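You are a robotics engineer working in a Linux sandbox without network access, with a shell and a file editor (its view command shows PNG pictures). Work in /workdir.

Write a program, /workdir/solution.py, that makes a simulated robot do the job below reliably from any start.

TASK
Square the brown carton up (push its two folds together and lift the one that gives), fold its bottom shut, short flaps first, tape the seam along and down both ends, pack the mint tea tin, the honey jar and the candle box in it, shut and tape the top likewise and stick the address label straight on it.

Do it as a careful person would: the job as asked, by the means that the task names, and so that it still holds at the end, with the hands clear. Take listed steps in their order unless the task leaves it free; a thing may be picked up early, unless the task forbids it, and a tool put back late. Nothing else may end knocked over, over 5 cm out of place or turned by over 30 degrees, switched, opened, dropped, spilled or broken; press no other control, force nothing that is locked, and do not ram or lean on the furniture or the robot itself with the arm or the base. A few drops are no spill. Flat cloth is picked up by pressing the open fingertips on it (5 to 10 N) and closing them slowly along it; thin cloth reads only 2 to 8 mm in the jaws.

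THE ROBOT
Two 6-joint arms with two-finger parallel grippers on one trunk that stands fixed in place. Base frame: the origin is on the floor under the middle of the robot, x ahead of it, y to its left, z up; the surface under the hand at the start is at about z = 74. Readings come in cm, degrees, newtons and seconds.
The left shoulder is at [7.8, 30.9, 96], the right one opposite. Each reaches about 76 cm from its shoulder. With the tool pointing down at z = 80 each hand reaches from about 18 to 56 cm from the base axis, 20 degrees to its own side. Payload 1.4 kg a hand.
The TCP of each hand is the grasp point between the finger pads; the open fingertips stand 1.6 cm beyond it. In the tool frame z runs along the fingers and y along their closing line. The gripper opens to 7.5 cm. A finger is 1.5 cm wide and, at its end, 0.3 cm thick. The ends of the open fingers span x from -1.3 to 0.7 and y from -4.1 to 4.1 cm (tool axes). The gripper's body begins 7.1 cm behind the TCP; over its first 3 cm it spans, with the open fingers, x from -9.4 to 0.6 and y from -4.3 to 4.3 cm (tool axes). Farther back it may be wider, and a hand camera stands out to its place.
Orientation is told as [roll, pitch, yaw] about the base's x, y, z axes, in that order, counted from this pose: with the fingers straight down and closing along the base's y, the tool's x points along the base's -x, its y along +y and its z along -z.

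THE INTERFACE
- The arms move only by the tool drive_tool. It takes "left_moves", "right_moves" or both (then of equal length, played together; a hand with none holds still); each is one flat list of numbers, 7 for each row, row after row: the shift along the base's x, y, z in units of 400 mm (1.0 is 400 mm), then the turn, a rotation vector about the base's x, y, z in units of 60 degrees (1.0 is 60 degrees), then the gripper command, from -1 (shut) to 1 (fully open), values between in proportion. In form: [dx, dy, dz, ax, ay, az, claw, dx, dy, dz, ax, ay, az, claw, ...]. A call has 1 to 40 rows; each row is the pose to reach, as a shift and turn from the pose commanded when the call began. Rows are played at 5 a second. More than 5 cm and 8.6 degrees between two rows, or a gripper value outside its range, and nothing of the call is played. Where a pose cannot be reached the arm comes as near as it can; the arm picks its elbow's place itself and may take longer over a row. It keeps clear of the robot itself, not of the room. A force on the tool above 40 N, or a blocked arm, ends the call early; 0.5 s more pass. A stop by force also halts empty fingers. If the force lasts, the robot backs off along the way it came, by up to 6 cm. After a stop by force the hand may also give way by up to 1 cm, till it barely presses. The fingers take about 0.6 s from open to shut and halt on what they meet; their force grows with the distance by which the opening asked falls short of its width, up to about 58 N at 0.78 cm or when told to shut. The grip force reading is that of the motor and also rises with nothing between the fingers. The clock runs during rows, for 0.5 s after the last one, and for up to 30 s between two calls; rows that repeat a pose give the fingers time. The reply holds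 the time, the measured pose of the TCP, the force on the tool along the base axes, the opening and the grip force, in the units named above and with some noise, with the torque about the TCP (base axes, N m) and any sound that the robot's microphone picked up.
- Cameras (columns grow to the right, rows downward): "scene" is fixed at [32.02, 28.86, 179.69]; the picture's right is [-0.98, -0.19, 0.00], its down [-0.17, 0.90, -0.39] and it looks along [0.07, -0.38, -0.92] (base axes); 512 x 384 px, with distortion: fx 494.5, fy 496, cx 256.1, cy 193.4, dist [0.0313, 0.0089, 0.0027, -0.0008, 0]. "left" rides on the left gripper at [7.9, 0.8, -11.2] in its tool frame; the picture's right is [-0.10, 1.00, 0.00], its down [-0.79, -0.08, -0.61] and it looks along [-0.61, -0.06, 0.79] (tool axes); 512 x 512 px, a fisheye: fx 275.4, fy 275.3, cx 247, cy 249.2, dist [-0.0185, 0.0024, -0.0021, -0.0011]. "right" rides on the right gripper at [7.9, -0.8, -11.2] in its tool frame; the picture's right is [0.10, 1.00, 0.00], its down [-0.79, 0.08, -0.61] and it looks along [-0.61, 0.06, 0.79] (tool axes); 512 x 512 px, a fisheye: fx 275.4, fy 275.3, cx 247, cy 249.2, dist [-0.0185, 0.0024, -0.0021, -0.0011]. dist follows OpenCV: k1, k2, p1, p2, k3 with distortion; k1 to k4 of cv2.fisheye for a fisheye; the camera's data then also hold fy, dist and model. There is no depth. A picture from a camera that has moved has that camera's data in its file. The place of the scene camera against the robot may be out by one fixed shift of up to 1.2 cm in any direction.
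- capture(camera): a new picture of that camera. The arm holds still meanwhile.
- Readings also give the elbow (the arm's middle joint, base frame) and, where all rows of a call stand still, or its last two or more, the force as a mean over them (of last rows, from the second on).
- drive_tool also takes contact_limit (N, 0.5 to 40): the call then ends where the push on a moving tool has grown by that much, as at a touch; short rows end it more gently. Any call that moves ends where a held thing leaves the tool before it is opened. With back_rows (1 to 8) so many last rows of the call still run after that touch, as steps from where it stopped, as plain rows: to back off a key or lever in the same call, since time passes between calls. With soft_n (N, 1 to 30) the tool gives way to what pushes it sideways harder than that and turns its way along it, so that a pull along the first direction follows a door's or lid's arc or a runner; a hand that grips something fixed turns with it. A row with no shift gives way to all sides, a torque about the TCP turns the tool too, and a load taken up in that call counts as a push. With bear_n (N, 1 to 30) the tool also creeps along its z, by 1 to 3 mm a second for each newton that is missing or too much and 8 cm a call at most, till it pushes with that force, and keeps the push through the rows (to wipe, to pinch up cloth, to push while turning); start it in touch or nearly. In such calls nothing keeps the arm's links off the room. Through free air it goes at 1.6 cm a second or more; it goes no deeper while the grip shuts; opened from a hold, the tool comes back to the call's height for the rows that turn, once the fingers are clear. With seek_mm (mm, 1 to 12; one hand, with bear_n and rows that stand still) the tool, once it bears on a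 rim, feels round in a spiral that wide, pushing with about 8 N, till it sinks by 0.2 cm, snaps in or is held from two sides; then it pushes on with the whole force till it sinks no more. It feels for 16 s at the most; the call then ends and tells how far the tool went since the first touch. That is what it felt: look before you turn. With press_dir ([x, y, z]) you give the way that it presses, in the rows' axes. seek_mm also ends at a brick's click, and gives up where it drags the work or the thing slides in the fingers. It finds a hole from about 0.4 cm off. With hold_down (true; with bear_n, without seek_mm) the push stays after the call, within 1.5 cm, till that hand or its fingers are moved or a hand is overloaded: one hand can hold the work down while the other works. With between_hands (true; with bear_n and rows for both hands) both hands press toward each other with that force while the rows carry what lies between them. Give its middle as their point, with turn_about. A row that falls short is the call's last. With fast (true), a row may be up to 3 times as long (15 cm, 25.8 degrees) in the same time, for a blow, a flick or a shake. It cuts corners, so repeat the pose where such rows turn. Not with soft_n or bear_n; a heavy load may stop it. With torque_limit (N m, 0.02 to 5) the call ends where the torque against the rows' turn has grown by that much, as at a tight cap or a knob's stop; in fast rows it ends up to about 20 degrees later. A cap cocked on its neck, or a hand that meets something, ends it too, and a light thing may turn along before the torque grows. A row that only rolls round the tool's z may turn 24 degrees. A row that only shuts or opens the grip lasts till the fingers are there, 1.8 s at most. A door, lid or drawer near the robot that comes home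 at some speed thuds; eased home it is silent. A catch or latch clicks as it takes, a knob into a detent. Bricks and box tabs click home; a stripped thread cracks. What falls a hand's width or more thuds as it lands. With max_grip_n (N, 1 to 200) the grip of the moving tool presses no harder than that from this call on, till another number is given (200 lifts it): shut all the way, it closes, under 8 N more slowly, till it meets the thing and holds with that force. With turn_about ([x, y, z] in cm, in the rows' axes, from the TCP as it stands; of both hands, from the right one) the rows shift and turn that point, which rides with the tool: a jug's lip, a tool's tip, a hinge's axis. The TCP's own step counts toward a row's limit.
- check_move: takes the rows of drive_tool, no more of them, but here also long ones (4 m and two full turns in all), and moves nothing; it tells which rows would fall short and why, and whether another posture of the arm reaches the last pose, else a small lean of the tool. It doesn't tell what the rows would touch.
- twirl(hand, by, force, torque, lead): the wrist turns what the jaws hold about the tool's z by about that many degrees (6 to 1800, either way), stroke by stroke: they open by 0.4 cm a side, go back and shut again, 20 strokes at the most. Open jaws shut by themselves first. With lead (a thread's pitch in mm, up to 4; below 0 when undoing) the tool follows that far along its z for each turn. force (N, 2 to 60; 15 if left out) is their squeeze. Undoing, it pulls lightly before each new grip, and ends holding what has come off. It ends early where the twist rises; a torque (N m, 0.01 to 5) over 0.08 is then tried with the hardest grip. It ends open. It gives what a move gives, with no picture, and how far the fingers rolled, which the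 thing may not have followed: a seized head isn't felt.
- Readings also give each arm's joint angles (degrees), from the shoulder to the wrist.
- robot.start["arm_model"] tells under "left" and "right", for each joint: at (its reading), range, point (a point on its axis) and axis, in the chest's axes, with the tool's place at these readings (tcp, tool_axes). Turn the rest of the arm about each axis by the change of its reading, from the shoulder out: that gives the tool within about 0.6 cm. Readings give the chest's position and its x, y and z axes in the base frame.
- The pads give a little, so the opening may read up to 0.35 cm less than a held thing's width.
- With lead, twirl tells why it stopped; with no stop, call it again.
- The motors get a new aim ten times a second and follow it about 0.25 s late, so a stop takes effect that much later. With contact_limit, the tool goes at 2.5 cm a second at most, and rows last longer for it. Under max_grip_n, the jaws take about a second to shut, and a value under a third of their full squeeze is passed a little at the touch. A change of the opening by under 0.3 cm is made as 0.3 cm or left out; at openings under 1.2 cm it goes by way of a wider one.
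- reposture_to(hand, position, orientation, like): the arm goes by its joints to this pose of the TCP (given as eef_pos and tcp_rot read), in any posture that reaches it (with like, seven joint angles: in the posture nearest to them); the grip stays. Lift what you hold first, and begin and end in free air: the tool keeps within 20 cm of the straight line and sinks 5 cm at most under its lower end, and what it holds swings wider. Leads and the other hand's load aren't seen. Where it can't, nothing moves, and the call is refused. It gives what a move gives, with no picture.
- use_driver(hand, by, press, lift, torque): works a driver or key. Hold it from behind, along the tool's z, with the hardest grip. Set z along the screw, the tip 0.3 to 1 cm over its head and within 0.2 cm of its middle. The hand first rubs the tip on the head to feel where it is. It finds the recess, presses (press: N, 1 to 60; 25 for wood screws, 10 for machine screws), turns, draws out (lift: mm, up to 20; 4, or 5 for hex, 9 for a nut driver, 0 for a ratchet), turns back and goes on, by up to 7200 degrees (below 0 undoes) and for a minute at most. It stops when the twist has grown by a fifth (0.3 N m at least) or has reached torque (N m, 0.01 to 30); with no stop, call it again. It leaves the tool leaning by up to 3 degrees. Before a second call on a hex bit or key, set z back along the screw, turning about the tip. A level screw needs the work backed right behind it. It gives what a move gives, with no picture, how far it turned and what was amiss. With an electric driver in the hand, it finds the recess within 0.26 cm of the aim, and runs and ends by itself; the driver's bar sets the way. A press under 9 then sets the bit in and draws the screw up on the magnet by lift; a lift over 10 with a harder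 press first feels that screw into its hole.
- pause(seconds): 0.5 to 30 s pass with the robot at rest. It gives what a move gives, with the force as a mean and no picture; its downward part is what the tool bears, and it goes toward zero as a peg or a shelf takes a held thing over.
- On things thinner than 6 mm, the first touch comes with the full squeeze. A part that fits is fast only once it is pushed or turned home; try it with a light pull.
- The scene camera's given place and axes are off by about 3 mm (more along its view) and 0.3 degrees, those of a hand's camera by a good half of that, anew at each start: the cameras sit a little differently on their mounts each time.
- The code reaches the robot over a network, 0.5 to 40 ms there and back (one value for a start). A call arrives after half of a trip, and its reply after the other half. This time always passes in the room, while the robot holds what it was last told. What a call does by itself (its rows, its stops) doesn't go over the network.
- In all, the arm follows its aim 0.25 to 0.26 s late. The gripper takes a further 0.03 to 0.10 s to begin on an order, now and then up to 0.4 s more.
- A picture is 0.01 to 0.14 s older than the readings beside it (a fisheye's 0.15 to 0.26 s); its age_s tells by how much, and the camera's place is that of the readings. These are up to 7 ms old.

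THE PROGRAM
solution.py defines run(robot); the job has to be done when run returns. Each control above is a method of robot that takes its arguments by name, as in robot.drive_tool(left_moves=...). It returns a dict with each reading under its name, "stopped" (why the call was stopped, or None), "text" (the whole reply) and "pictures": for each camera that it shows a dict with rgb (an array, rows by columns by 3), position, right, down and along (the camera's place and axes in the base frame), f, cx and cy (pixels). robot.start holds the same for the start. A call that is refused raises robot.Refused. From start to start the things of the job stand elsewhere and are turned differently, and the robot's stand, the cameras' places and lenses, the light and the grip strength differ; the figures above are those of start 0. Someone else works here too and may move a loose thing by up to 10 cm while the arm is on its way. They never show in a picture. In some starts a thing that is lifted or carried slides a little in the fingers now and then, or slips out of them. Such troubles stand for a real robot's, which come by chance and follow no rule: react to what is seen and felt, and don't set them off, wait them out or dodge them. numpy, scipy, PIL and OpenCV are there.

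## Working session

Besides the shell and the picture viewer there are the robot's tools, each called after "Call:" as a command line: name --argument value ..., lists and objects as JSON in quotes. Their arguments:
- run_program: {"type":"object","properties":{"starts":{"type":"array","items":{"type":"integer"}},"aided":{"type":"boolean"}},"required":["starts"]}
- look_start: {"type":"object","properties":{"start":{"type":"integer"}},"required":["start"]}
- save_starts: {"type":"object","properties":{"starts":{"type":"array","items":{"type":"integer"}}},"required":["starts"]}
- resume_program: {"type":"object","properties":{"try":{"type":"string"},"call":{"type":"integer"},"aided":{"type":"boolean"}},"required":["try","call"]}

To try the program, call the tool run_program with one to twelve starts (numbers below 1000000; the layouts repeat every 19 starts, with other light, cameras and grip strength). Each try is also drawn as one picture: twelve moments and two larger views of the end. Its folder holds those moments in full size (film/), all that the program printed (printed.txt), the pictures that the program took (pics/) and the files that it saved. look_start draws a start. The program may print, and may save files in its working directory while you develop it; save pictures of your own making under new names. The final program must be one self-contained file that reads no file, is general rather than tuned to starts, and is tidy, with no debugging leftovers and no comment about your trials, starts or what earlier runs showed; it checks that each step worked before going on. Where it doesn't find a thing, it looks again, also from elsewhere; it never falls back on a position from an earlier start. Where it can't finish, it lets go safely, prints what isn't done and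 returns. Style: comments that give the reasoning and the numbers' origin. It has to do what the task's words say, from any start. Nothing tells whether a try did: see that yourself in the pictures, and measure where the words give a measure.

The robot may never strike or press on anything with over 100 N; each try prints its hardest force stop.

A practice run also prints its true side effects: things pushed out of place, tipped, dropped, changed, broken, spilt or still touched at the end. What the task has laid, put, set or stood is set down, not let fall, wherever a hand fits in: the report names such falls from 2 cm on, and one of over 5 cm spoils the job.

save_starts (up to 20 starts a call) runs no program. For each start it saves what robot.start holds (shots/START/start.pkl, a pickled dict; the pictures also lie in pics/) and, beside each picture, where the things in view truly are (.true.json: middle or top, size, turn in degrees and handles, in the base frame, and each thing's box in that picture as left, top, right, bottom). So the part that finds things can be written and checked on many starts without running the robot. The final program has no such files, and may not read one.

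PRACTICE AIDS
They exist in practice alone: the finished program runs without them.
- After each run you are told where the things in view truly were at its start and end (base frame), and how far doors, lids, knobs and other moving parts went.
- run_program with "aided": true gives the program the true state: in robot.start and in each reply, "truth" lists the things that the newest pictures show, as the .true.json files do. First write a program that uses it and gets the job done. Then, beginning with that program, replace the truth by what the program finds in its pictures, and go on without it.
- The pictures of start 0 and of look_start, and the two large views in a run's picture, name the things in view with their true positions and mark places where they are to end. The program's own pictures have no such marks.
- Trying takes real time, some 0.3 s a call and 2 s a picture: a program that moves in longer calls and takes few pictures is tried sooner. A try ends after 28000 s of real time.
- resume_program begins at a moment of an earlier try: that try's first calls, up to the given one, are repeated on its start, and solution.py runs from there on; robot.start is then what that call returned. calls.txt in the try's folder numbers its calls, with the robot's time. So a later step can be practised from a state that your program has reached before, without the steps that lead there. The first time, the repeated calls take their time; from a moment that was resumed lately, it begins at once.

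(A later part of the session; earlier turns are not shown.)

View /workdir/v/a.png

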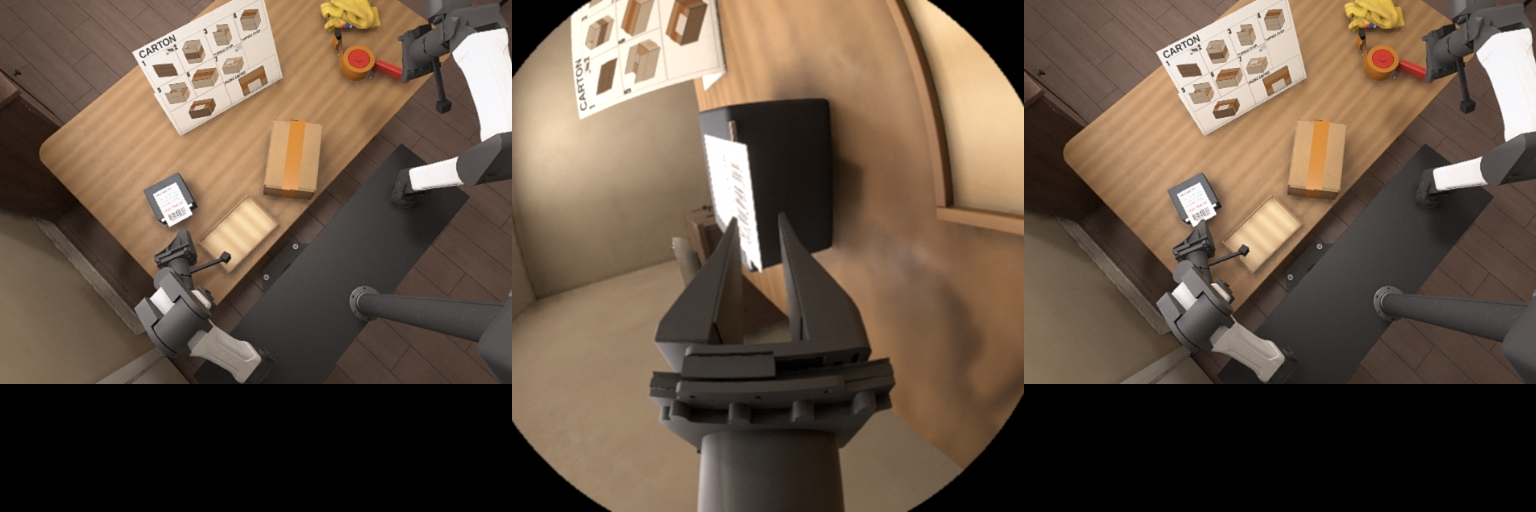

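```bash
cd /workdir && cat p/m_label.py && cat p/g_bench.py
```

```text
# ---------------------------------------------------------------- the label

LABEL_LENGTH, LABEL_HEIGHT = 11.4, 7.5


def label_pose(point, yaw, pitch, x):
    """The fingertips at this point, one above and one under a label that runs along yaw. x: turn in its plane, and a half turn."""
    return tip_at(point, rz(yaw) @ ry(pitch) @ rz(x[..., 0]) @ rx(180 * (x[..., 1] > 0)) @ frame(X, Y))


def lay_label(bench):
    """Peels the label off by its free end, and rolls it onto the top from the far end on."""
    rig, carton, plan, reach = bench.rig, bench.look(bench.carton, *bench.rig.arms, aim=True), [], LABEL_LENGTH - 1.4

    def laying(yaw, angle, x):
        """The label hangs about 12 degrees below the fingers' line. It lies on the near flap, as the leaflet shows it."""
        end = carton.at(0, -2.8, TOP) + rz(yaw) @ X * LABEL_LENGTH / 2
        return label_pose(end + rz(yaw) @ ry(angle) @ X * -reach, yaw, 36, x)

    def taking(label, x, back=0, up=0):
        return label_pose(label.at(1.2 - LABEL_LENGTH / 2 - back, 0, LABEL_HEIGHT + up), label.yaw, x[..., 2], x)

    def hover(label):
        options = []
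        for arm, yaw in ((bench.left, carton.yaw), (bench.right, carton.yaw + 180)):
            space = bench.space(LABEL.name, 'carton').plus(work=label.boxes() + carton.boxes()).beside(rig.other(arm))

            def cost(x):
                total = (x[:, 0] / 25) ** 2 + ((x[:, 2] - 12) / 8) ** 2 + 3 * (arm is bench.right)
                for pose in (taking(label, x), taking(label, x, 4), taking(label, x, 10, 6), laying(yaw, 48, x), laying(yaw, 9, x)):
                    total = posture_cost(arm, *pose, 1.5, space, total, room=1, keep=100)
                return total

            x, least = search(cost, (-45, -1, 8), (45, 1, 32), 400, 2)
            cost(x[None]); print('  label', arm.name, x, '%.0f' % least)  # DEV
            options.append((least, arm, yaw, x))
        plan[:] = least, arm, yaw, x = min(options, key=lambda option: option[0])
        if least > 100:
            raise Trouble('no hand can bring the label to the carton')
        return {arm: taking(label, x, 4)}

    for arm in rig.arms:
        park(rig, arm, bench.space())
    label = bench.approach(LABEL.name, hover, gap=2.2)
    _, arm, yaw, x = plan
    rig.move(arm, taking(label, x, 3.5))
    rig.settle(arm)
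    rig.move(arm, taking(label, x), step=0.6, steer=[arm])
    rig.jaws(arm, 0, max_grip_n=15)
    rig.move(arm, taking(label, x, 3, 1.5), taking(label, x, 10, 6))
    # The label's far end, hanging down.
    p, R = laying(yaw, 48, x)
    arm.held = balls((carton.at(0, -2.8, TOP) + grid([LABEL_LENGTH / 2], [-3, 3], [0]) @ rz(-yaw) - p) @ R, 1)
    travel(rig, arm, raised((p, R), 4), bench.space())
    rig.settle(arm)
    rig.move(arm, *[laying(yaw, angle, x) for angle in np.linspace(48, 4.5, 12)], step=0.7)
    arm.let_go()
    rig.jaws(arm, 1.2)
    for back, up in ((1.5, 0.3), (2.5, 0.5), (3, 4)):
        rig.shift(arm, rz(yaw) @ vec(-back, 0, up))
    x, y, z = carton.at(0, -2.8, TOP)
    bench.note(replace(STUCK_LABEL, x=x, y=y, z=z, yaw=yaw))


def press_label(bench):
    """Presses the label down from the end that was laid first; the open fingers bear on both its halves at once."""
    rig, carton, label, spots = bench.rig, bench.carton, bench.things[STUCK_LABEL.name], np.linspace(4.4, -4.4, 5)

    def pose(x, u):
        """x: the hand's lean along the label, and a half turn about the fingers."""
        return tip_at(label.at(u), carton.R @ ry(x[..., 0]) @ rz(180 * (x[..., 1] > 0)) @ DOWN)

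    def cost(arm, x):
        space, total = bench.space('carton').plus(work=carton.boxes()), (x[:, 0] / 25) ** 2
        for u, up in grid(spots[::4], (0, 4)):
            total = posture_cost(arm, *raised(pose(x, u), up), 3.5, space, total, keep=60)
        return total

    arm, x = best_hand(rig.arms, cost, (-50, -1), (50, 1), 'press the label down')
    park(rig, rig.other(arm), bench.space())
    label = bench.look(label, arm, aim=True)
    travel(rig, arm, raised(pose(x, spots[0]), 3), bench.space(), gap=3.5)
    # The push grows slowly, so that the fingers land softly even where the top lies a little lower than it is taken to.
    pushes = (0, 0.7, 1.5, 2.5, 4, 6, 8, 10, 10, 10, 10, 4)
    for touch in (pose(x, u) for u in spots):
        rig.move(arm, raised(touch, 1.5), *[(*touch, -Z * push) for push in pushes], raised(touch, 1.5))
    rig.shift(arm, 4 * Z)
    label = bench.look(label, arm, aim=True)
    u, v, _ = (label.at() - carton.at()) @ carton.R
    if abs(wrap(label.yaw - carton.yaw, 180)) > 8 or abs(u) > 5 or abs(v) > 4.2:
        raise Trouble('the label does not lie straight on the top')
# ---------------------------------------------------------------- the bench: what is known about the table

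class Bench:
    """The robot with what it has seen of the table."""

    def __init__(self, rig):
        self.rig, self.left, self.right = rig, rig.left, rig.right
        self.things = {}         # by name, all that stands on the table
        self.homes = {}          # the same as it was first seen
        self.gun_place = None    # where the tape gun lies between its uses
        self.doubts = []         # how else the carton may stand, while a step is under way
        self.failures = 0        # of the step that is under way
        self.views = []          # the latest look
        self.bare = None         # for each square cm, the distance to the table's edge or to something unknown

    @property
    def carton(self):
        return self.things['carton']

    def note(self, thing):
        self.things[thing.name] = thing
        return thing

    def others(self, *names):
        return [thing for thing in self.things.values() if thing.name not in names]

    def space(self, *without):
        return Space(BODY + [TABLE_TOP] + boxes_of(self.others(*without)))

    def bare_at(self, points):
        x, y = np.clip(np.round(points[..., :2] - (10, -90)).astype(int), 0, (69, 139)).T
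        return self.bare[x, y].T

    def view(self, arm, target, space, way=None, distance=36.0):
        """A hand camera's picture of the target, if possible from this direction."""
        rig = self.rig
        space = space.beside(rig.other(arm))
        blockers = link_boxes(-arm.side, rig.other(arm).q, 0) + BODY

        def poses(x):
            sight = rz(x[:, 0]) @ ry(90 + x[:, 1])
            # The fingers cover the picture's lower half; what lies 12 degrees off the tool's axis is in the clear.
            R = sight @ rz(x[:, 2]) @ ry(12)
            eye = target - sight[..., 2] * x[:, 3:]
            return eye - R @ (EYE * (1, arm.side, 1)), R, eye

        def cost(x):
            p, R, eye = poses(x)
            q = arm.solve(p, R)[0]
            wish = ((x[:, 3] - distance) / 6) ** 2 + (norm(q - arm.aim) / 120) ** 2
            wish += 12 * (1 - unit(eye - target) @ (Z if way is None else unit(way)))
            line = target + np.linspace(0.2, 1, 6)[:, None, None] * (eye - target)
            return posture_cost(arm, p, R, arm.grip, space, wish + 5 * (box_distance(line, blockers).min(0) < 4), room=4, keep=120)

        x, least = search(cost, (-180, 25, -180, 0.7 * distance), (180, 90, 180, 1.4 * distance), 2500, 3)
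        if least > 200:
            raise Trouble(f'the {arm.name} camera cannot be brought to bear')
        p, R, _ = poses(x[None])
        travel(rig, arm, (p[0], R[0]), space, hold=3)
        return rig.capture(arm.name)

    def look(self, model, *arms, aim=False, least=0.25, **more):
        """Finds a thing that should be where the model has it, but may have been moved by a hand's breadth.

        The first pictures are taken from where the arms stand, unless aim is set. more: other fields to fit.
        """
        doubts, others = [guess for guess in self.doubts if guess.name == model.name], self.others(model.name)
        for way, turn in ((Z + 0.5 * Y, 30), (Z - 0.5 * X, 60), (Z + 0.5 * X, 90)):
            space = self.space(model.name).plus(boxes_of([model, *doubts]))
            cameras = [self.view(arm, model.at(), space, way * (1, arm.side, 1)) if aim else self.rig.capture(arm.name) for arm in arms]
            self.views = [View(camera, self.rig) for camera in cameras + [self.rig.capture('scene')]]
            found, score = locate(self.views, model, 0, 8, others, **more)
            fits = [locate(self.views, model, 12, turn, others, **more)]
            fits += [locate(self.views, guess, 12, turn, others, skew=min(guess.skew / 4, 12)) for guess in doubts]
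            moved, better = max(fits, key=lambda fit: fit[1])
            if better > score + 0.05:
                found, score = moved, better
            report(self, model, found, score, fits)  # DEV
            if score > least:
                self.doubts = [] if doubts else self.doubts
                return self.note(found)
            aim = True
        raise Trouble(f'the {model.name} is not to be seen')

    def settle_doubt(self, **more):
        """Looks whether the carton has come to stand as was hoped, or in one of the other ways."""
        hoped, *self.doubts = *self.doubts, self.carton
        self.note(hoped)
        return self.look(hoped, *self.rig.arms, aim=True, **more)

    def approach(self, name, poses, gap, **more):
        """Brings the hands to poses(thing), {arm: pose}, and sees from there where the thing is now."""
        for _ in range(4):
            thing = self.things[name]
            planned = poses(thing)
            bring(self.rig, planned, self.space(), gap, hold=3)
            seen = self.look(thing, *planned, **more)
            there = all(norm(arm.goal[0] - pose[0]) < 0.1 for arm, pose in planned.items())
            if there and norm(seen.at() - thing.at()) < 1.5 and abs(seen.yaw - thing.yaw) < 9:
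                return seen
        raise Trouble(f'the {name} does not stay where it is')

    def best_place(self, thing, wish, give, room, extra=lambda places: 0):
        """The thing at the place (x, y, yaw) that comes nearest to the wish and leaves it room.

        give: by how much each may miss the wish at a cost of 1. room: balls, in the thing's frame and with their height
        above the table, that have to be free; those on the table also have to lie on its bare top.
        """
        boxes = BODY + boxes_of(self.others(thing.name))

        def cost(places):
            points = point_of(*places.T[:2], TABLE)[:, None] + room[:, :3] @ rz(-places[:, 2])
            lack = np.maximum(room[:, 3] - box_distance(points, boxes), 0).max(1)
            off = np.maximum(1 - self.bare_at(points[:, room[:, 2] == 0]) / 2, 0).mean(1)
            return norm((places - wish) / give) ** 2 + 9 * lack ** 2 + 40 * off + extra(places)

        (x, y, yaw), _ = search(cost, vec(*wish) - 4 * vec(*give), vec(*wish) + 4 * vec(*give), 1500, 4)
        print('  place', thing.name, fmt((x, y, yaw)), 'cost %.1f' % _)  # DEV
        return replace(thing, x=x, y=y, yaw=yaw)

    def survey_pictures(self, way):
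        """Pictures of each arm's side of the table, from this direction."""
        cameras = []
        for arm, targets in ((self.left, ((36, 16), (42, -8))), (self.right, ((40, -26), (38, -54)))):
            cameras += [self.view(arm, vec(*target, TABLE + 3), UNSEEN, way, 42) for target in targets]
            park(self.rig, arm, UNSEEN)
        return cameras

    def find_all(self, cameras):
        """Finds everything, in the parts of the table that the arms can work in. The last four cameras look from above."""
        rig, views = self.rig, [View(camera, self.rig) for camera in cameras]

        def find(model, where, far, turn, least=0.3, **more):
            guess = replace(model, **dict(zip(('x', 'y', 'yaw'), where)))
            region = guess.at() + grid([-1, 0, 1], [-1, 0, 1], [0]) * far * 0.7
            # Each part of the region is searched in the views that show it best.
            sights = np.array([view.camera.p - region for view in views])
            quality = [view.sees(region, []) for view in views] * unit(sights)[..., 2] / norm(sights)
            best = [views[i] for i in np.unique(np.argsort(-quality, 0)[:2])]
            found = locate(best, guess, far, turn, self.others(model.name), **more)[0]
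            found, score = locate(views, found, 0, min(turn, 10), self.others(model.name), **more)
            if score < least:
                raise Trouble(f'the {model.name} is not to be seen')
            return self.note(found)

        # Matching pictures with one another leaves the height of the whole open by a centimetre or two; the label settles it.
        label = find(LABEL, (50, 14, 0), 24, 50, z=2)
        drop = Z * (label.z - TABLE)
        rig.scene_shift, rig.left.shift, rig.right.shift = rig.scene_shift - drop, rig.left.shift - drop, rig.right.shift - drop
        for camera in cameras:
            camera.place(rig)
        self.note(replace(label, z=TABLE))
        find(LEAFLET, (60, -17, 0), 20, 20)
        find(GUN, (40, -54, 0), 22, 50)
        find(Carton(0, 0, 0, FLAT, lying=1), (38, -24, -95), 20, 40, least=0.2)
        candles, tin = find(CANDLES, (36, 16, 0), 26, 90), find(TIN, (36, 16, 0), 26, 45)
        middle, row = (candles.at() + tin.at()) / 2, candles.at() - tin.at()
        jar = find(JAR, (*middle[:2], 0), 12, 0, least=0.25)
        # The tray's rim hardly shows against the table, but the goods stand in a row along its middle.
        find(TRAY, (jar.x, jar.y, math.degrees(math.atan2(row[1], row[0]))), 0, 5, least=0)
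        self.map_table(views)
        self.homes = dict(self.things)

    def map_table(self, views):
        """Bare table is what looks like wood from some side, or lies under a known thing."""
        cells = grid(range(10, 80), range(-90, 50), [TABLE]).reshape(70, 140, 3)
        wood = np.sort([view.tint_match(cells, 0)[0] for view in views], 0)[-2] > 0.55
        known = box_distance(cells + Z, boxes_of(self.others('carton'))) < 2.5
        bare = cv2.morphologyEx(np.uint8((wood | known) & (cells[..., 0] > 16)), cv2.MORPH_CLOSE, np.ones((3, 3)))
        self.bare = cv2.distanceTransform(np.pad(bare, 1), cv2.DIST_L2, 3)[1:-1, 1:-1]
```

```bash
cd /workdir && cat p/n_run.py && cat s1.py && cat p/z_dev.py && wc -l p/*.py
```

```text
# ---------------------------------------------------------------- the job

def bottom_place(bench):
    # There has to be room for the carton to be sheared both ways, and behind it for a hand and for it to be tipped over.
    room = [grid([-15, 15], [-5, 5], [3, 20]), grid([-11, -4, 4, 11], [14], [0.1]), grid([-11, -4, 4, 11], [19], [13])]
    return work_place(bench, Carton(0, 0, 0), balls(np.vstack(room), 2))


def top_place(bench):
    room = rectangle(0, 0, 15, LENGTH + 8, WIDTH + 8, 4)[:, 0]
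    return work_place(bench, Carton(0, 0, 0, under=90), balls(room, 4))


def leeway(bench):
    """How far the carton may stand from its place while its flaps are bent. After a failure, that may have been too far."""
    return 2.2 if bench.failures else 4


def square_up(bench):
    open_carton(bench)
    stand_up(bench, bottom_place(bench))
    set_square(bench)


def fold_short_bottom_flaps(bench):
    """They are bent far into the carton, so that they stay level and the long ones can pass over them."""
    bend_until(bench, SHORT, 156, lambda angles: angles >= 87)
    return carry(bench, bottom_place(bench), [bench.left])


def fold_bottom(bench):
    if bench.carton.lying:
        square_up(bench)
    slide(bench, bottom_place(bench), leeway(bench))
    fold_shut(bench, fold_short_bottom_flaps)


def turn_over(bench):
    if not bench.carton.under:
        slide(bench, bottom_place(bench))
        tip_over(bench)
    stand_up(bench, packing_place(bench, bench.left))


def spread_flaps(bench):
    """Bends the flaps outward, to make room for the hand."""
    stand_up(bench, packing_place(bench, bench.left), leeway(bench) + 2)
    for names in LONG, SHORT:
        bend_until(bench, names, -58, lambda angles: angles < -18)


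def fold_top(bench):
    carton = inspect(bench, (), *bench.rig.arms)
    nearest = min((packing_place(bench, arm) for arm in bench.rig.arms), key=lambda place: norm(place.at() - carton.at()))
    slide(bench, nearest, leeway(bench))
    # From here on the fingers bear on the flaps over the goods, and need not keep clear of those.
    bench.note(replace(bench.carton, contents=()))
    fold_shut(bench, fold_short_top_flaps)


def put_gun_back(bench):
    move_gun(bench, bench.homes[GUN.name])


STEPS = {'make room beside the carton': lambda bench: lay_gun_aside(bench, flat_place(bench)),
         'open the carton': open_carton,
         'square it up': square_up,
         'fold its bottom': fold_bottom,
         'tape its bottom': lambda bench: tape_seam(bench, bottom_place(bench)),
         'turn it over': turn_over,
         'spread its top flaps': spread_flaps,
         **{f'pack the {good.name}': lambda bench, name=good.name: pack(bench, name) for good in GOODS},
         'fold the top': fold_top,
         'tape the top': lambda bench: tape_seam(bench, top_place(bench)),
         'lay the label on': lay_label,
         'press the label down': press_label}


def survey(robot):
    """Calibrates the arms and finds all things. If one is missing, it looks again from other sides."""
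    rig = Rig(robot)
    cameras = calibration_views(rig)
    fit_rig(rig, cameras)
    for way in (Z, Z - 0.4 * X, Z + 0.4 * Y):
        bench = Bench(rig)
        try:
            cameras += bench.survey_pictures(way)
            bench.find_all(cameras)
            return bench
        except Trouble as trouble:
            print('  !! SURVEY', trouble)  # DEV
            last = trouble
    raise last


def attempt(bench, step):
    """Runs a step. Each step starts from what it sees, so after a failure it can be run again."""
    for bench.failures in range(5):
        try:
            if bench.failures:
                withdraw(bench)
            if bench.doubts:
                bench.settle_doubt(skew=8)
            if bench.failures and not bench.carton.lying and not bench.carton.taped:
                inspect(bench, LONG + SHORT, *bench.rig.arms)
            return step(bench)
        except Trouble as trouble:
            print('  !! RETRY', trouble, [f.name for f in traceback.extract_tb(trouble.__traceback__)][1:])  # DEV
            last = trouble
    with suppress(Trouble):
        withdraw(bench)
    raise last


def run(robot):
    try:
        bench = survey(robot)
    except Trouble as trouble:
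        print(f'Nothing is done: {trouble}.')
        return
    # The gun goes back even if the parcel could not be finished.
    for steps in STEPS, {'put the tape gun back': put_gun_back}:
        for number, step in enumerate(steps.values()):
            try:
                attempt(bench, step)
            except Trouble as trouble:
                print(f'Not done: {", ".join(list(steps)[number:])}. Reason: {trouble}.')
                break
    with suppress(Trouble):
        withdraw(bench)
DSTEPS = dict(zip('aside open square bottom tape over spread tin jar candles top tape2 label press back'.split(), [*STEPS.values(), put_gun_back]))
def dev_steps(bench, first, last='back'):
    names = list(DSTEPS)
    for k in names[names.index(first):names.index(last) + 1]: attempt(bench, DSTEPS[k]); mark(bench, k)
    if last == 'back': withdraw(bench)
def dev_main(robot):
    bench = dev_survey(robot); mark(bench, 'survey'); dev_steps(bench, 'aside')
# ---------------------------------------------------------------- DEV ONLY
import re, pickle, sys, time, contextlib, traceback, os
np.set_printoptions(precision=1, suppress=True, linewidth=200)
Arm.amends = np.zeros(3)
class Dev:
    n = 0; truth = {}; fresh = {}; pics = []; calls = 0; reply = {'text': ''}
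def note_truth(reply):
    Dev.fresh = {t['name'].replace('brown carton ', ''): t for t in reply.get('truth', [])}; Dev.truth.update(Dev.fresh)
def fmt(v, d=1): return ' '.join(f'{x:.{d}f}' for x in v)
def flaps_text():
    T = Dev.fresh; sh = lambda k: ''.join(w[0].upper() if w == 'back' else w[0] for w in k.split()[:2])
    out = [f"{sh(k)}={t['now']:.0f}" for k, t in sorted(T.items(), key=lambda k: k[0].split()[1:]) if 'now' in t and 'flap' in k and abs(t['now']) > 1.5 and not ('bottom' in k and abs(t['now'] - 90) < 0.5)]
    for k in ('left wall', 'right wall', 'back wall'):
        if k in T: out.append('th=%.0f' % (T[k]['now'] if k[0] != 'b' else 180 - T[k]['now'])); break
    if 'brown carton' in T: t = T['brown carton']; out.append(f"{fmt(t['centre'])} y{t['yaw']:.0f} t{t['tilt']}")
    return ' '.join(out)
class Spy:
    def __init__(s, robot): Dev.last = robot.start; s.r = robot; s.start = robot.start; s.Refused = robot.Refused; note_truth(robot.start)
    def __getattr__(s, k):
        def call(**kw):
            r = getattr(s.r, k)(**kw); Dev.n += 1
            if k != 'check_move': note_truth(r); Dev.reply = r
            if k == 'drive_tool': Dev.last = r
            return r
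        return call
_drive, _capture = Rig.drive, Rig.capture
def drive(self, part, options):
    try: _drive(self, part, options)
    except Unreachable as e: Dev.reply = dict(Dev.last, text='', stopped='UNREACHABLE ' + re.sub(r'(, \d+)+|; another.*', '', str(e))); raise
    finally:
        extra = [l for l in Dev.reply['text'].split('\n') if not l.startswith(('clock', 'left_', 'right_', 'chest', 'left joints', 'right joints'))]
        print(f'[{Dev.n}]', ' | '.join(f"{a.name[0]} {fmt(a.goal[0] + a.goal[1] @ TIP)} e {fmt(a.lag)} F {fmt(Dev.reply[a.name + '_force'], 0)}" + (f' gap {a.gap}' if abs(a.gap - a.grip) > 0.15 else '') for a in part[0]), '|', flaps_text(), *(['!!', Dev.reply['stopped'], *extra] if extra or Dev.reply['stopped'] else []))
def capture(self, name):
    c = _capture(self, name); c.truth = dict(Dev.truth); c.fresh = set(Dev.fresh); c.n = Dev.n; Dev.pics.append(c); return c
Rig.drive, Rig.capture = drive, capture
class Pickler(pickle.Pickler):
    def persistent_id(s, o):
        if isinstance(o, Spy): return 'robot'
        if isinstance(o, type) and o.__name__ in globals() and globals()[o.__name__] is o and o.__module__ == __name__: return 'class:' + o.__name__
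def save(obj, path):
    with open(path, 'wb') as f: Pickler(f).dump(obj)
def load(path, robot=None):
    with open(path, 'rb') as f:
        u = pickle.Unpickler(f); u.persistent_load = lambda k: robot if k == 'robot' else globals()[k[6:]]; return u.load()
def resume(robot, pattern):
    import glob
    def off(f):
        b = load(f, robot)[0]; return sum(norm(a.reading[0] - robot.start[a.name + '_eef_pos']) for a in b.rig.arms)
    f = min(glob.glob('/workdir/runs/' + pattern), key=off); print('RESUME', f, off(f)); bench, Dev.n, Dev.truth = load(f, robot); Dev.start = int(re.search(r'start(\d+)', f)[1])
    if not hasattr(bench, 'gun_place'): bench.gun_place = bench.things['tape gun']
    return bench
TRUE = {'mint tea tin': ('mint tea tin', 0, 90), 'honey jar': ('honey jar', 0, 1e-3), 'candle box': ('candle box', 0, 180), 'tray': ('gift tray', 0, 180), 'label': ('address label', 90, 360), 'label on the carton': ('address label', 90, 180), 'tape gun': ('red tape gun', 0, 360)}
def true_carton(T):
    for a, b in (('left wall', 'right wall'), ('brown carton', 'back wall')):
        if a in T and b in T and 'brown carton' in T: return (vec(*T[a]['centre']) + T[b]['centre']) / 2, T['brown carton']['yaw']
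def error_of(t, T):
    if t.name == 'carton':
        c = true_carton(T)
        if c: return vec(*(t.at() - c[0]), wrap(t.yaw - c[1], 180))
    elif t.name in TRUE and TRUE[t.name][0] in T:
        k, dy, period = TRUE[t.name]; x, y, _ = t.at(*t.middle) if t.tip else t.at(); return vec(x - T[k]['centre'][0], y - T[k]['centre'][1], 0, wrap(t.yaw - T[k]['yaw'] - dy, period))
def report(bench, model, found, score, fits):
    e = error_of(found, Dev.truth); g = getattr(bench, 'gauge', 0)
    print('  LOOK', found.name, fmt((found.x, found.y, found.yaw)), ('skew %.0f' % found.skew if found.name == 'carton' else ''), 'moved', fmt((found.x - model.x, found.y - model.y, found.yaw - model.yaw)), 'score %.2f' % score, *['(%.2f)' % f[1] for f in fits[1:]], 'err', '?' if e is None else fmt(e - g))
    for c in Dev.pics[-len(bench.views):]: c.found = found
def report_fits(bench, fits, scores):
    t = Dev.truth.get(fits[0][0].name)
    print('  FITS', fits[0][0].name, *[f'| tip {f.tip} {fmt(f.at(*f.middle))} y{f.yaw:.0f} e{s:.2f} c{c - s:.2f}' for (f, s), c in zip(fits, scores)], '' if t is None else f"| TRUE {fmt(t['centre'])} y{t['yaw']:.0f} t{t['tilt']}", f'<{Dev.n}>')
    views, bench.views = bench.views, []; save((bench, fits[0][0].name, t), f'fits_{Dev.n}.pkl'); bench.views = views
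def mark(bench, name):
    views, bench.views = bench.views, []; save((bench, Dev.n, Dev.truth), f'state_{name}.pkl'); bench.views = views
    print('MARK', name, 'call', Dev.n, 'cpu %.0f' % time.process_time(), 'clock', Dev.reply.get('clock') if isinstance(Dev.reply, dict) else '')
def dev_survey(robot):
    bench = survey(robot)
    E = {k: error_of(t, Dev.truth) for k, t in bench.things.items()}; E = {k: e for k, e in E.items() if e is not None}
    bench.gauge = np.median(list(E.values()), 0) * (1, 1, 0, 0) if E else 0
    print('gauge', bench.gauge, *[f'| {k[:3]} {fmt(e - bench.gauge)}' for k, e in E.items()])
    return bench
def run(robot):
    t = time.time()
    with open('out.txt', 'w', buffering=1) as f, contextlib.redirect_stdout(f):
        try: dev_main(Spy(robot))
        except Exception: traceback.print_exc(file=f); sys.stderr.write('EXC\n')
    for c in Dev.pics: c.rgb = c.mask = None
    save(Dev.pics, 'pics.pkl'); print('wall', round(time.time() - t), 'cpu', round(time.process_time()))
def true_roller(bench):
    T = Dev.fresh; g = T.get('red tape gun'); c = bench.carton
    pair = next(((a, b) for a, b in (('left wall', 'right wall'), ('brown carton', 'back wall')) if a in T and b in T), None)
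    if g is None or 'brown carton' not in T: return None
    R = rz(c.yaw + wrap(T['brown carton']['yaw'] - c.yaw, 180))
    if pair: mid = (vec(*T[pair[0]]['centre']) + T[pair[1]]['centre']) / 2
    else: d = vec(*T['brown carton']['centre']); s = np.sign((c.at() - d) @ R[:, 1]); mid = d + R @ vec(0.35, 7.63 * s, 0)
    G = bench.right.pose[1] @ WORK_GRIPS[c.under][1].T; a = unit(vec(*g['centre']) - g['handles'][0]); b = G @ unit(vec(9.36, 1.75, 0))
    return (vec(*g['centre']) + turned(np.degrees(np.cross(b, a))) @ G @ vec(14, -4.9, 0) - mid) @ R
def show_roller(stroke, want, press, pull):
    bench = stroke.bench; t = true_roller(bench); G = bench.carton.R.T @ bench.right.pose[1] @ WORK_GRIPS[bench.carton.under][1].T
    h = ' '.join(l[7:] for l in Dev.reply['text'].split('\n') if l.startswith('heard'))
    print(f'<{Dev.n}>', fmt(want[::2]), 'F', fmt((press, pull)), '| is', fmt(stroke.roller), 'L%.0f' % np.degrees(np.arctan2(-G[2, 0], G[0, 0])), 'a%.1f' % stroke.aside, '| T', '?' if t is None else fmt(t), h)
_play = Rig.play
def trace(rows=3, every=0, cams=('scene',)):
    """plays in short calls, with pictures"""
    def play(self, all_rows, **o):
        n = len(next(iter(all_rows.values())))
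        if not rows or len(all_rows) < Dev.trace_arms: return _play(self, all_rows, **o)
        for k, i in enumerate(range(0, n, rows)):
            _play(self, {a: own[i:i + rows] for a, own in all_rows.items()}, **o)
            if every and k % every == 0:
                for c in cams: self.capture(c)
    Rig.play = play
Dev.trace_arms = 2
   226 p/a_base.py
   304 p/b_robot.py
   322 p/c_plan.py
    87 p/d_calib.py
   185 p/e_things.py
   172 p/f_see.py
   170 p/g_bench.py
   123 p/h_gun.py
   417 p/i_square.py
   153 p/j_flaps.py
   262 p/k_tape.py
   192 p/l_pack.py
    91 p/m_label.py
   130 p/n_run.py
   110 p/z_dev.py
  2944 total
```

```bash
cd /workdir && for r in runs/141_start*; do echo == $r; awk '/MARK tape2/,/MARK label/' $r/out.txt | grep -E "LOOK|label|gap|RETRY" | cut -c1-200; done
```

```text
== runs/141_start3040
  LOOK carton 37.2 -18.9 -54.8 skew 91 moved -0.3 0.3 0.4 score 0.41 err -0.3 0.3 0.0 0.2
      m 17 c 0.9      m 10 c 5.0      m 7 c 3.7      m 24 c 7.2      m 24 c 1.3  label left [-8.5  0.9 24.6] 4
      m 2 c 3.0      m 7 c 3.2      m 10 c 3.4      m -29 c 9.0      m -25 c 2.7  label right [16.4  0.6 12.5] 2277
  LOOK label 56.2 16.4 -17.7  moved 2.4 -0.6 -0.6 score 0.50 err 2.4 -0.7 0.0 -0.7
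      m 18 c 0.9      m 11 c 5.1      m 12 c 5.3      m 23 c 7.2      m 23 c 1.3  label left [-8.3  0.6 22.8] 2
      m 16 c -0.2      m 16 c -2.1      m 15 c -2.9      m -67 c 3.1      m -61 c -1.6  label right [45.  -0.2  8. ] 2943
  LOOK label 55.7 16.4 -17.9  moved -0.5 0.0 -0.2 score 0.59 err 1.9 -0.6 0.0 -0.9
[1442] l 51.4 17.8 81.5 e 0.0 -0.0 -0.0 F -5 3 3 gap 0.74 | Bt=90 rt=99 lt=90 ft=90 th=88 43.8 -14.5 79.0 y-55 t90
  !! RETRY stopped in row 13 (left hand): the held thing left the tool; the commanded pose is now the measured one ['lay_label', 'move', 'follow', 'play_easing', 'play', 'drive', 'drive']
  LOOK carton 37.3 -18.9 -54.5 skew 91 moved 0.1 -0.0 0.3 score 0.39 err -0.2 0.3 0.0 0.5
      m 17 c 1.0      m 9 c 5.1      m 10 c 4.9      m 23 c 7.3      m 23 c 1.4  label left [-7.6  0.8 22.7] 2
      m 3 c 3.2      m 9 c 3.0      m 16 c 4.3      m -32 c 9.0      m -28 c 2.6  label right [18.6  0.3 11.3] 2304
  !! RETRY stopped in row 21 (left hand): the force on the tool passed its limit at 42 N (the readings are from after the stop); the commanded pose is now the measured one ['lay_label', 'approach', 'b
  LOOK carton 37.3 -18.9 -54.7 skew 91 moved -0.0 0.0 -0.2 score 0.42 err -0.2 0.4 0.0 0.3
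      m 17 c 0.9      m 10 c 5.1      m 11 c 5.0      m 23 c 7.2      m 23 c 1.3  label left [-8.2  1.  22.7] 2
      m 4 c 3.1      m 10 c 3.1      m 16 c 4.5      m -32 c 9.0      m -28 c 2.6  label right [18.9  0.4 12. ] 2303
  LOOK label 49.6 19.7 -15.4  moved -6.0 3.3 2.5 score 0.70 err 0.3 0.0 0.0 -3.4
      m 21 c 0.6      m 14 c 2.9      m 2 c 0.9      m 24 c 6.9      m 24 c 1.0  label left [-11.3   0.2  28.4] 9
      m 9 c -3.1      m 7 c -3.6      m 1 c -3.7      m -43 c 6.1      m -43 c 0.2  label right [19.2 -0.5  8. ] 2979
  LOOK label 50.6 19.5 -12.0  moved 1.0 -0.2 3.3 score 0.61 err 1.4 -0.2 0.0 -0.0
[1498] l 46.2 20.4 81.5 e -0.9 -0.4 0.0 F -14 7 10 gap 1.06 | Bt=90 rt=99 lt=90 ft=90 th=88 43.8 -14.5 79.0 y-55 t90 !! None stops so far: 1, the hardest at 42 N
MARK label call 1518 cpu 117 clock 1533.0
== runs/141_start3041
== runs/141_start3042
  LOOK carton 38.3 -19.6 -56.3 skew 91 moved -0.3 0.3 -0.2 score 0.44 err -0.3 0.1 0.0 -0.3
      m 23 c 1.3      m 21 c 0.9      m 22 c 0.9      m 32 c 7.6      m 33 c 2.3  label left [ 4.8 -1.  26. ] 3
      m 29 c -0.2      m 26 c -3.9      m 22 c -0.2      m -6 c 7.8      m -3 c 1.9  label right [-10.4   0.1  22.4] 2292
  LOOK label 42.4 10.8 17.5  moved -0.0 0.0 0.2 score 0.75 err -0.0 0.1 0.0 0.5
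MARK label call 1542 cpu 112 clock 1528.4
== runs/141_start3048
  LOOK carton 38.0 -19.3 -55.8 skew 91 moved -0.3 0.2 -0.5 score 0.47 err -0.2 0.3 0.0 0.2
      m 22 c -0.2      m 21 c 0.6      m 20 c 1.1      m 37 c 6.7      m 38 c 1.5  label left [19.9 -0.8 25.2] 17
      m 22 c 1.1      m 21 c -0.2      m 20 c 1.5      m -6 c 8.0      m -2 c 2.1  label right [-7.   0.8 23.7] 2057
  LOOK label 43.4 6.2 -3.2  moved -0.2 -0.1 0.3 score 0.82 err -0.2 -0.1 0.0 0.8
MARK label call 1492 cpu 114 clock 1454.5
== runs/141_start3052
  LOOK carton 37.8 -18.8 -57.2 skew 92 moved -0.1 0.5 -0.6 score 0.39 err -0.1 0.0 0.0 -0.2
      m 11 c 0.7      m 10 c 2.3      m 10 c 2.2      m 39 c 6.4      m 40 c 1.0  label left [24.8 -0.8 11.3] 2
      m 6 c 2.4      m 19 c 0.7      m 27 c 0.6      m -17 c 8.7      m -12 c 2.9  label right [ 8.4  0.8 16. ] 2151
  LOOK label 49.3 25.7 6.6  moved -0.2 0.2 0.9 score 0.78 err -0.2 0.0 0.0 0.6
MARK label call 1673 cpu 117 clock 1594.7
== runs/141_start3056
  LOOK carton 38.0 -19.6 -55.8 skew 92 moved -0.1 -0.0 -0.5 score 0.50 err 0.1 0.0 0.0 0.2
      m 20 c 0.8      m 15 c 0.2      m 17 c 2.2      m 34 c 7.1      m 34 c 2.3  label left [ 3.8 -0.9 31.8] 13
      m 26 c 1.3      m 26 c -0.5      m 23 c -1.5      m -13 c 8.3      m -8 c 2.6  label right [ 1.2  0.2 26.5] 2186
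  LOOK label 44.2 16.9 0.6  moved 0.2 -0.1 0.3 score 0.94 err 0.0 -0.1 0.0 0.6
MARK label call 1485 cpu 111 clock 1480.8
== runs/141_start3058
  LOOK carton 39.0 -19.5 -56.7 skew 91 moved -0.2 0.6 -1.4 score 0.47 err -0.1 0.3 0.0 0.3
      m 26 c 0.9      m 23 c 0.8      m 17 c 2.1      m 34 c 7.7      m 34 c 2.1  label left [ 8.3 -0.7 23. ] 2
      m 6 c 1.1      m 9 c 0.5      m 5 c -1.0      m -7 c 7.9      m -4 c 2.0  label right [-7.9  0.3 12.9] 2098
  LOOK label 49.0 16.9 0.4  moved -0.2 0.1 -0.0 score 0.87 err -0.2 0.1 0.0 0.4
MARK label call 1760 cpu 127 clock 1739.3
== runs/141_start3077
  LOOK carton 39.1 -19.5 -58.1 skew 93 moved 0.0 0.4 -0.7 score 0.47 err -0.2 0.3 0.0 -0.1
      m 26 c 1.0      m 22 c 0.9      m 16 c 2.2      m 32 c 7.9      m 33 c 2.2  label left [ 7.3 -0.6 23.6] 2
      m 4 c 1.1      m 8 c 0.5      m 2 c -0.9      m -9 c 7.9      m -5 c 2.0  label right [-7.8  0.1 11.8] 2110
  LOOK label 49.3 16.7 -0.1  moved -0.0 -0.1 0.0 score 0.95 err -0.0 -0.2 0.0 -0.1
MARK label call 1573 cpu 116 clock 1545.9
```

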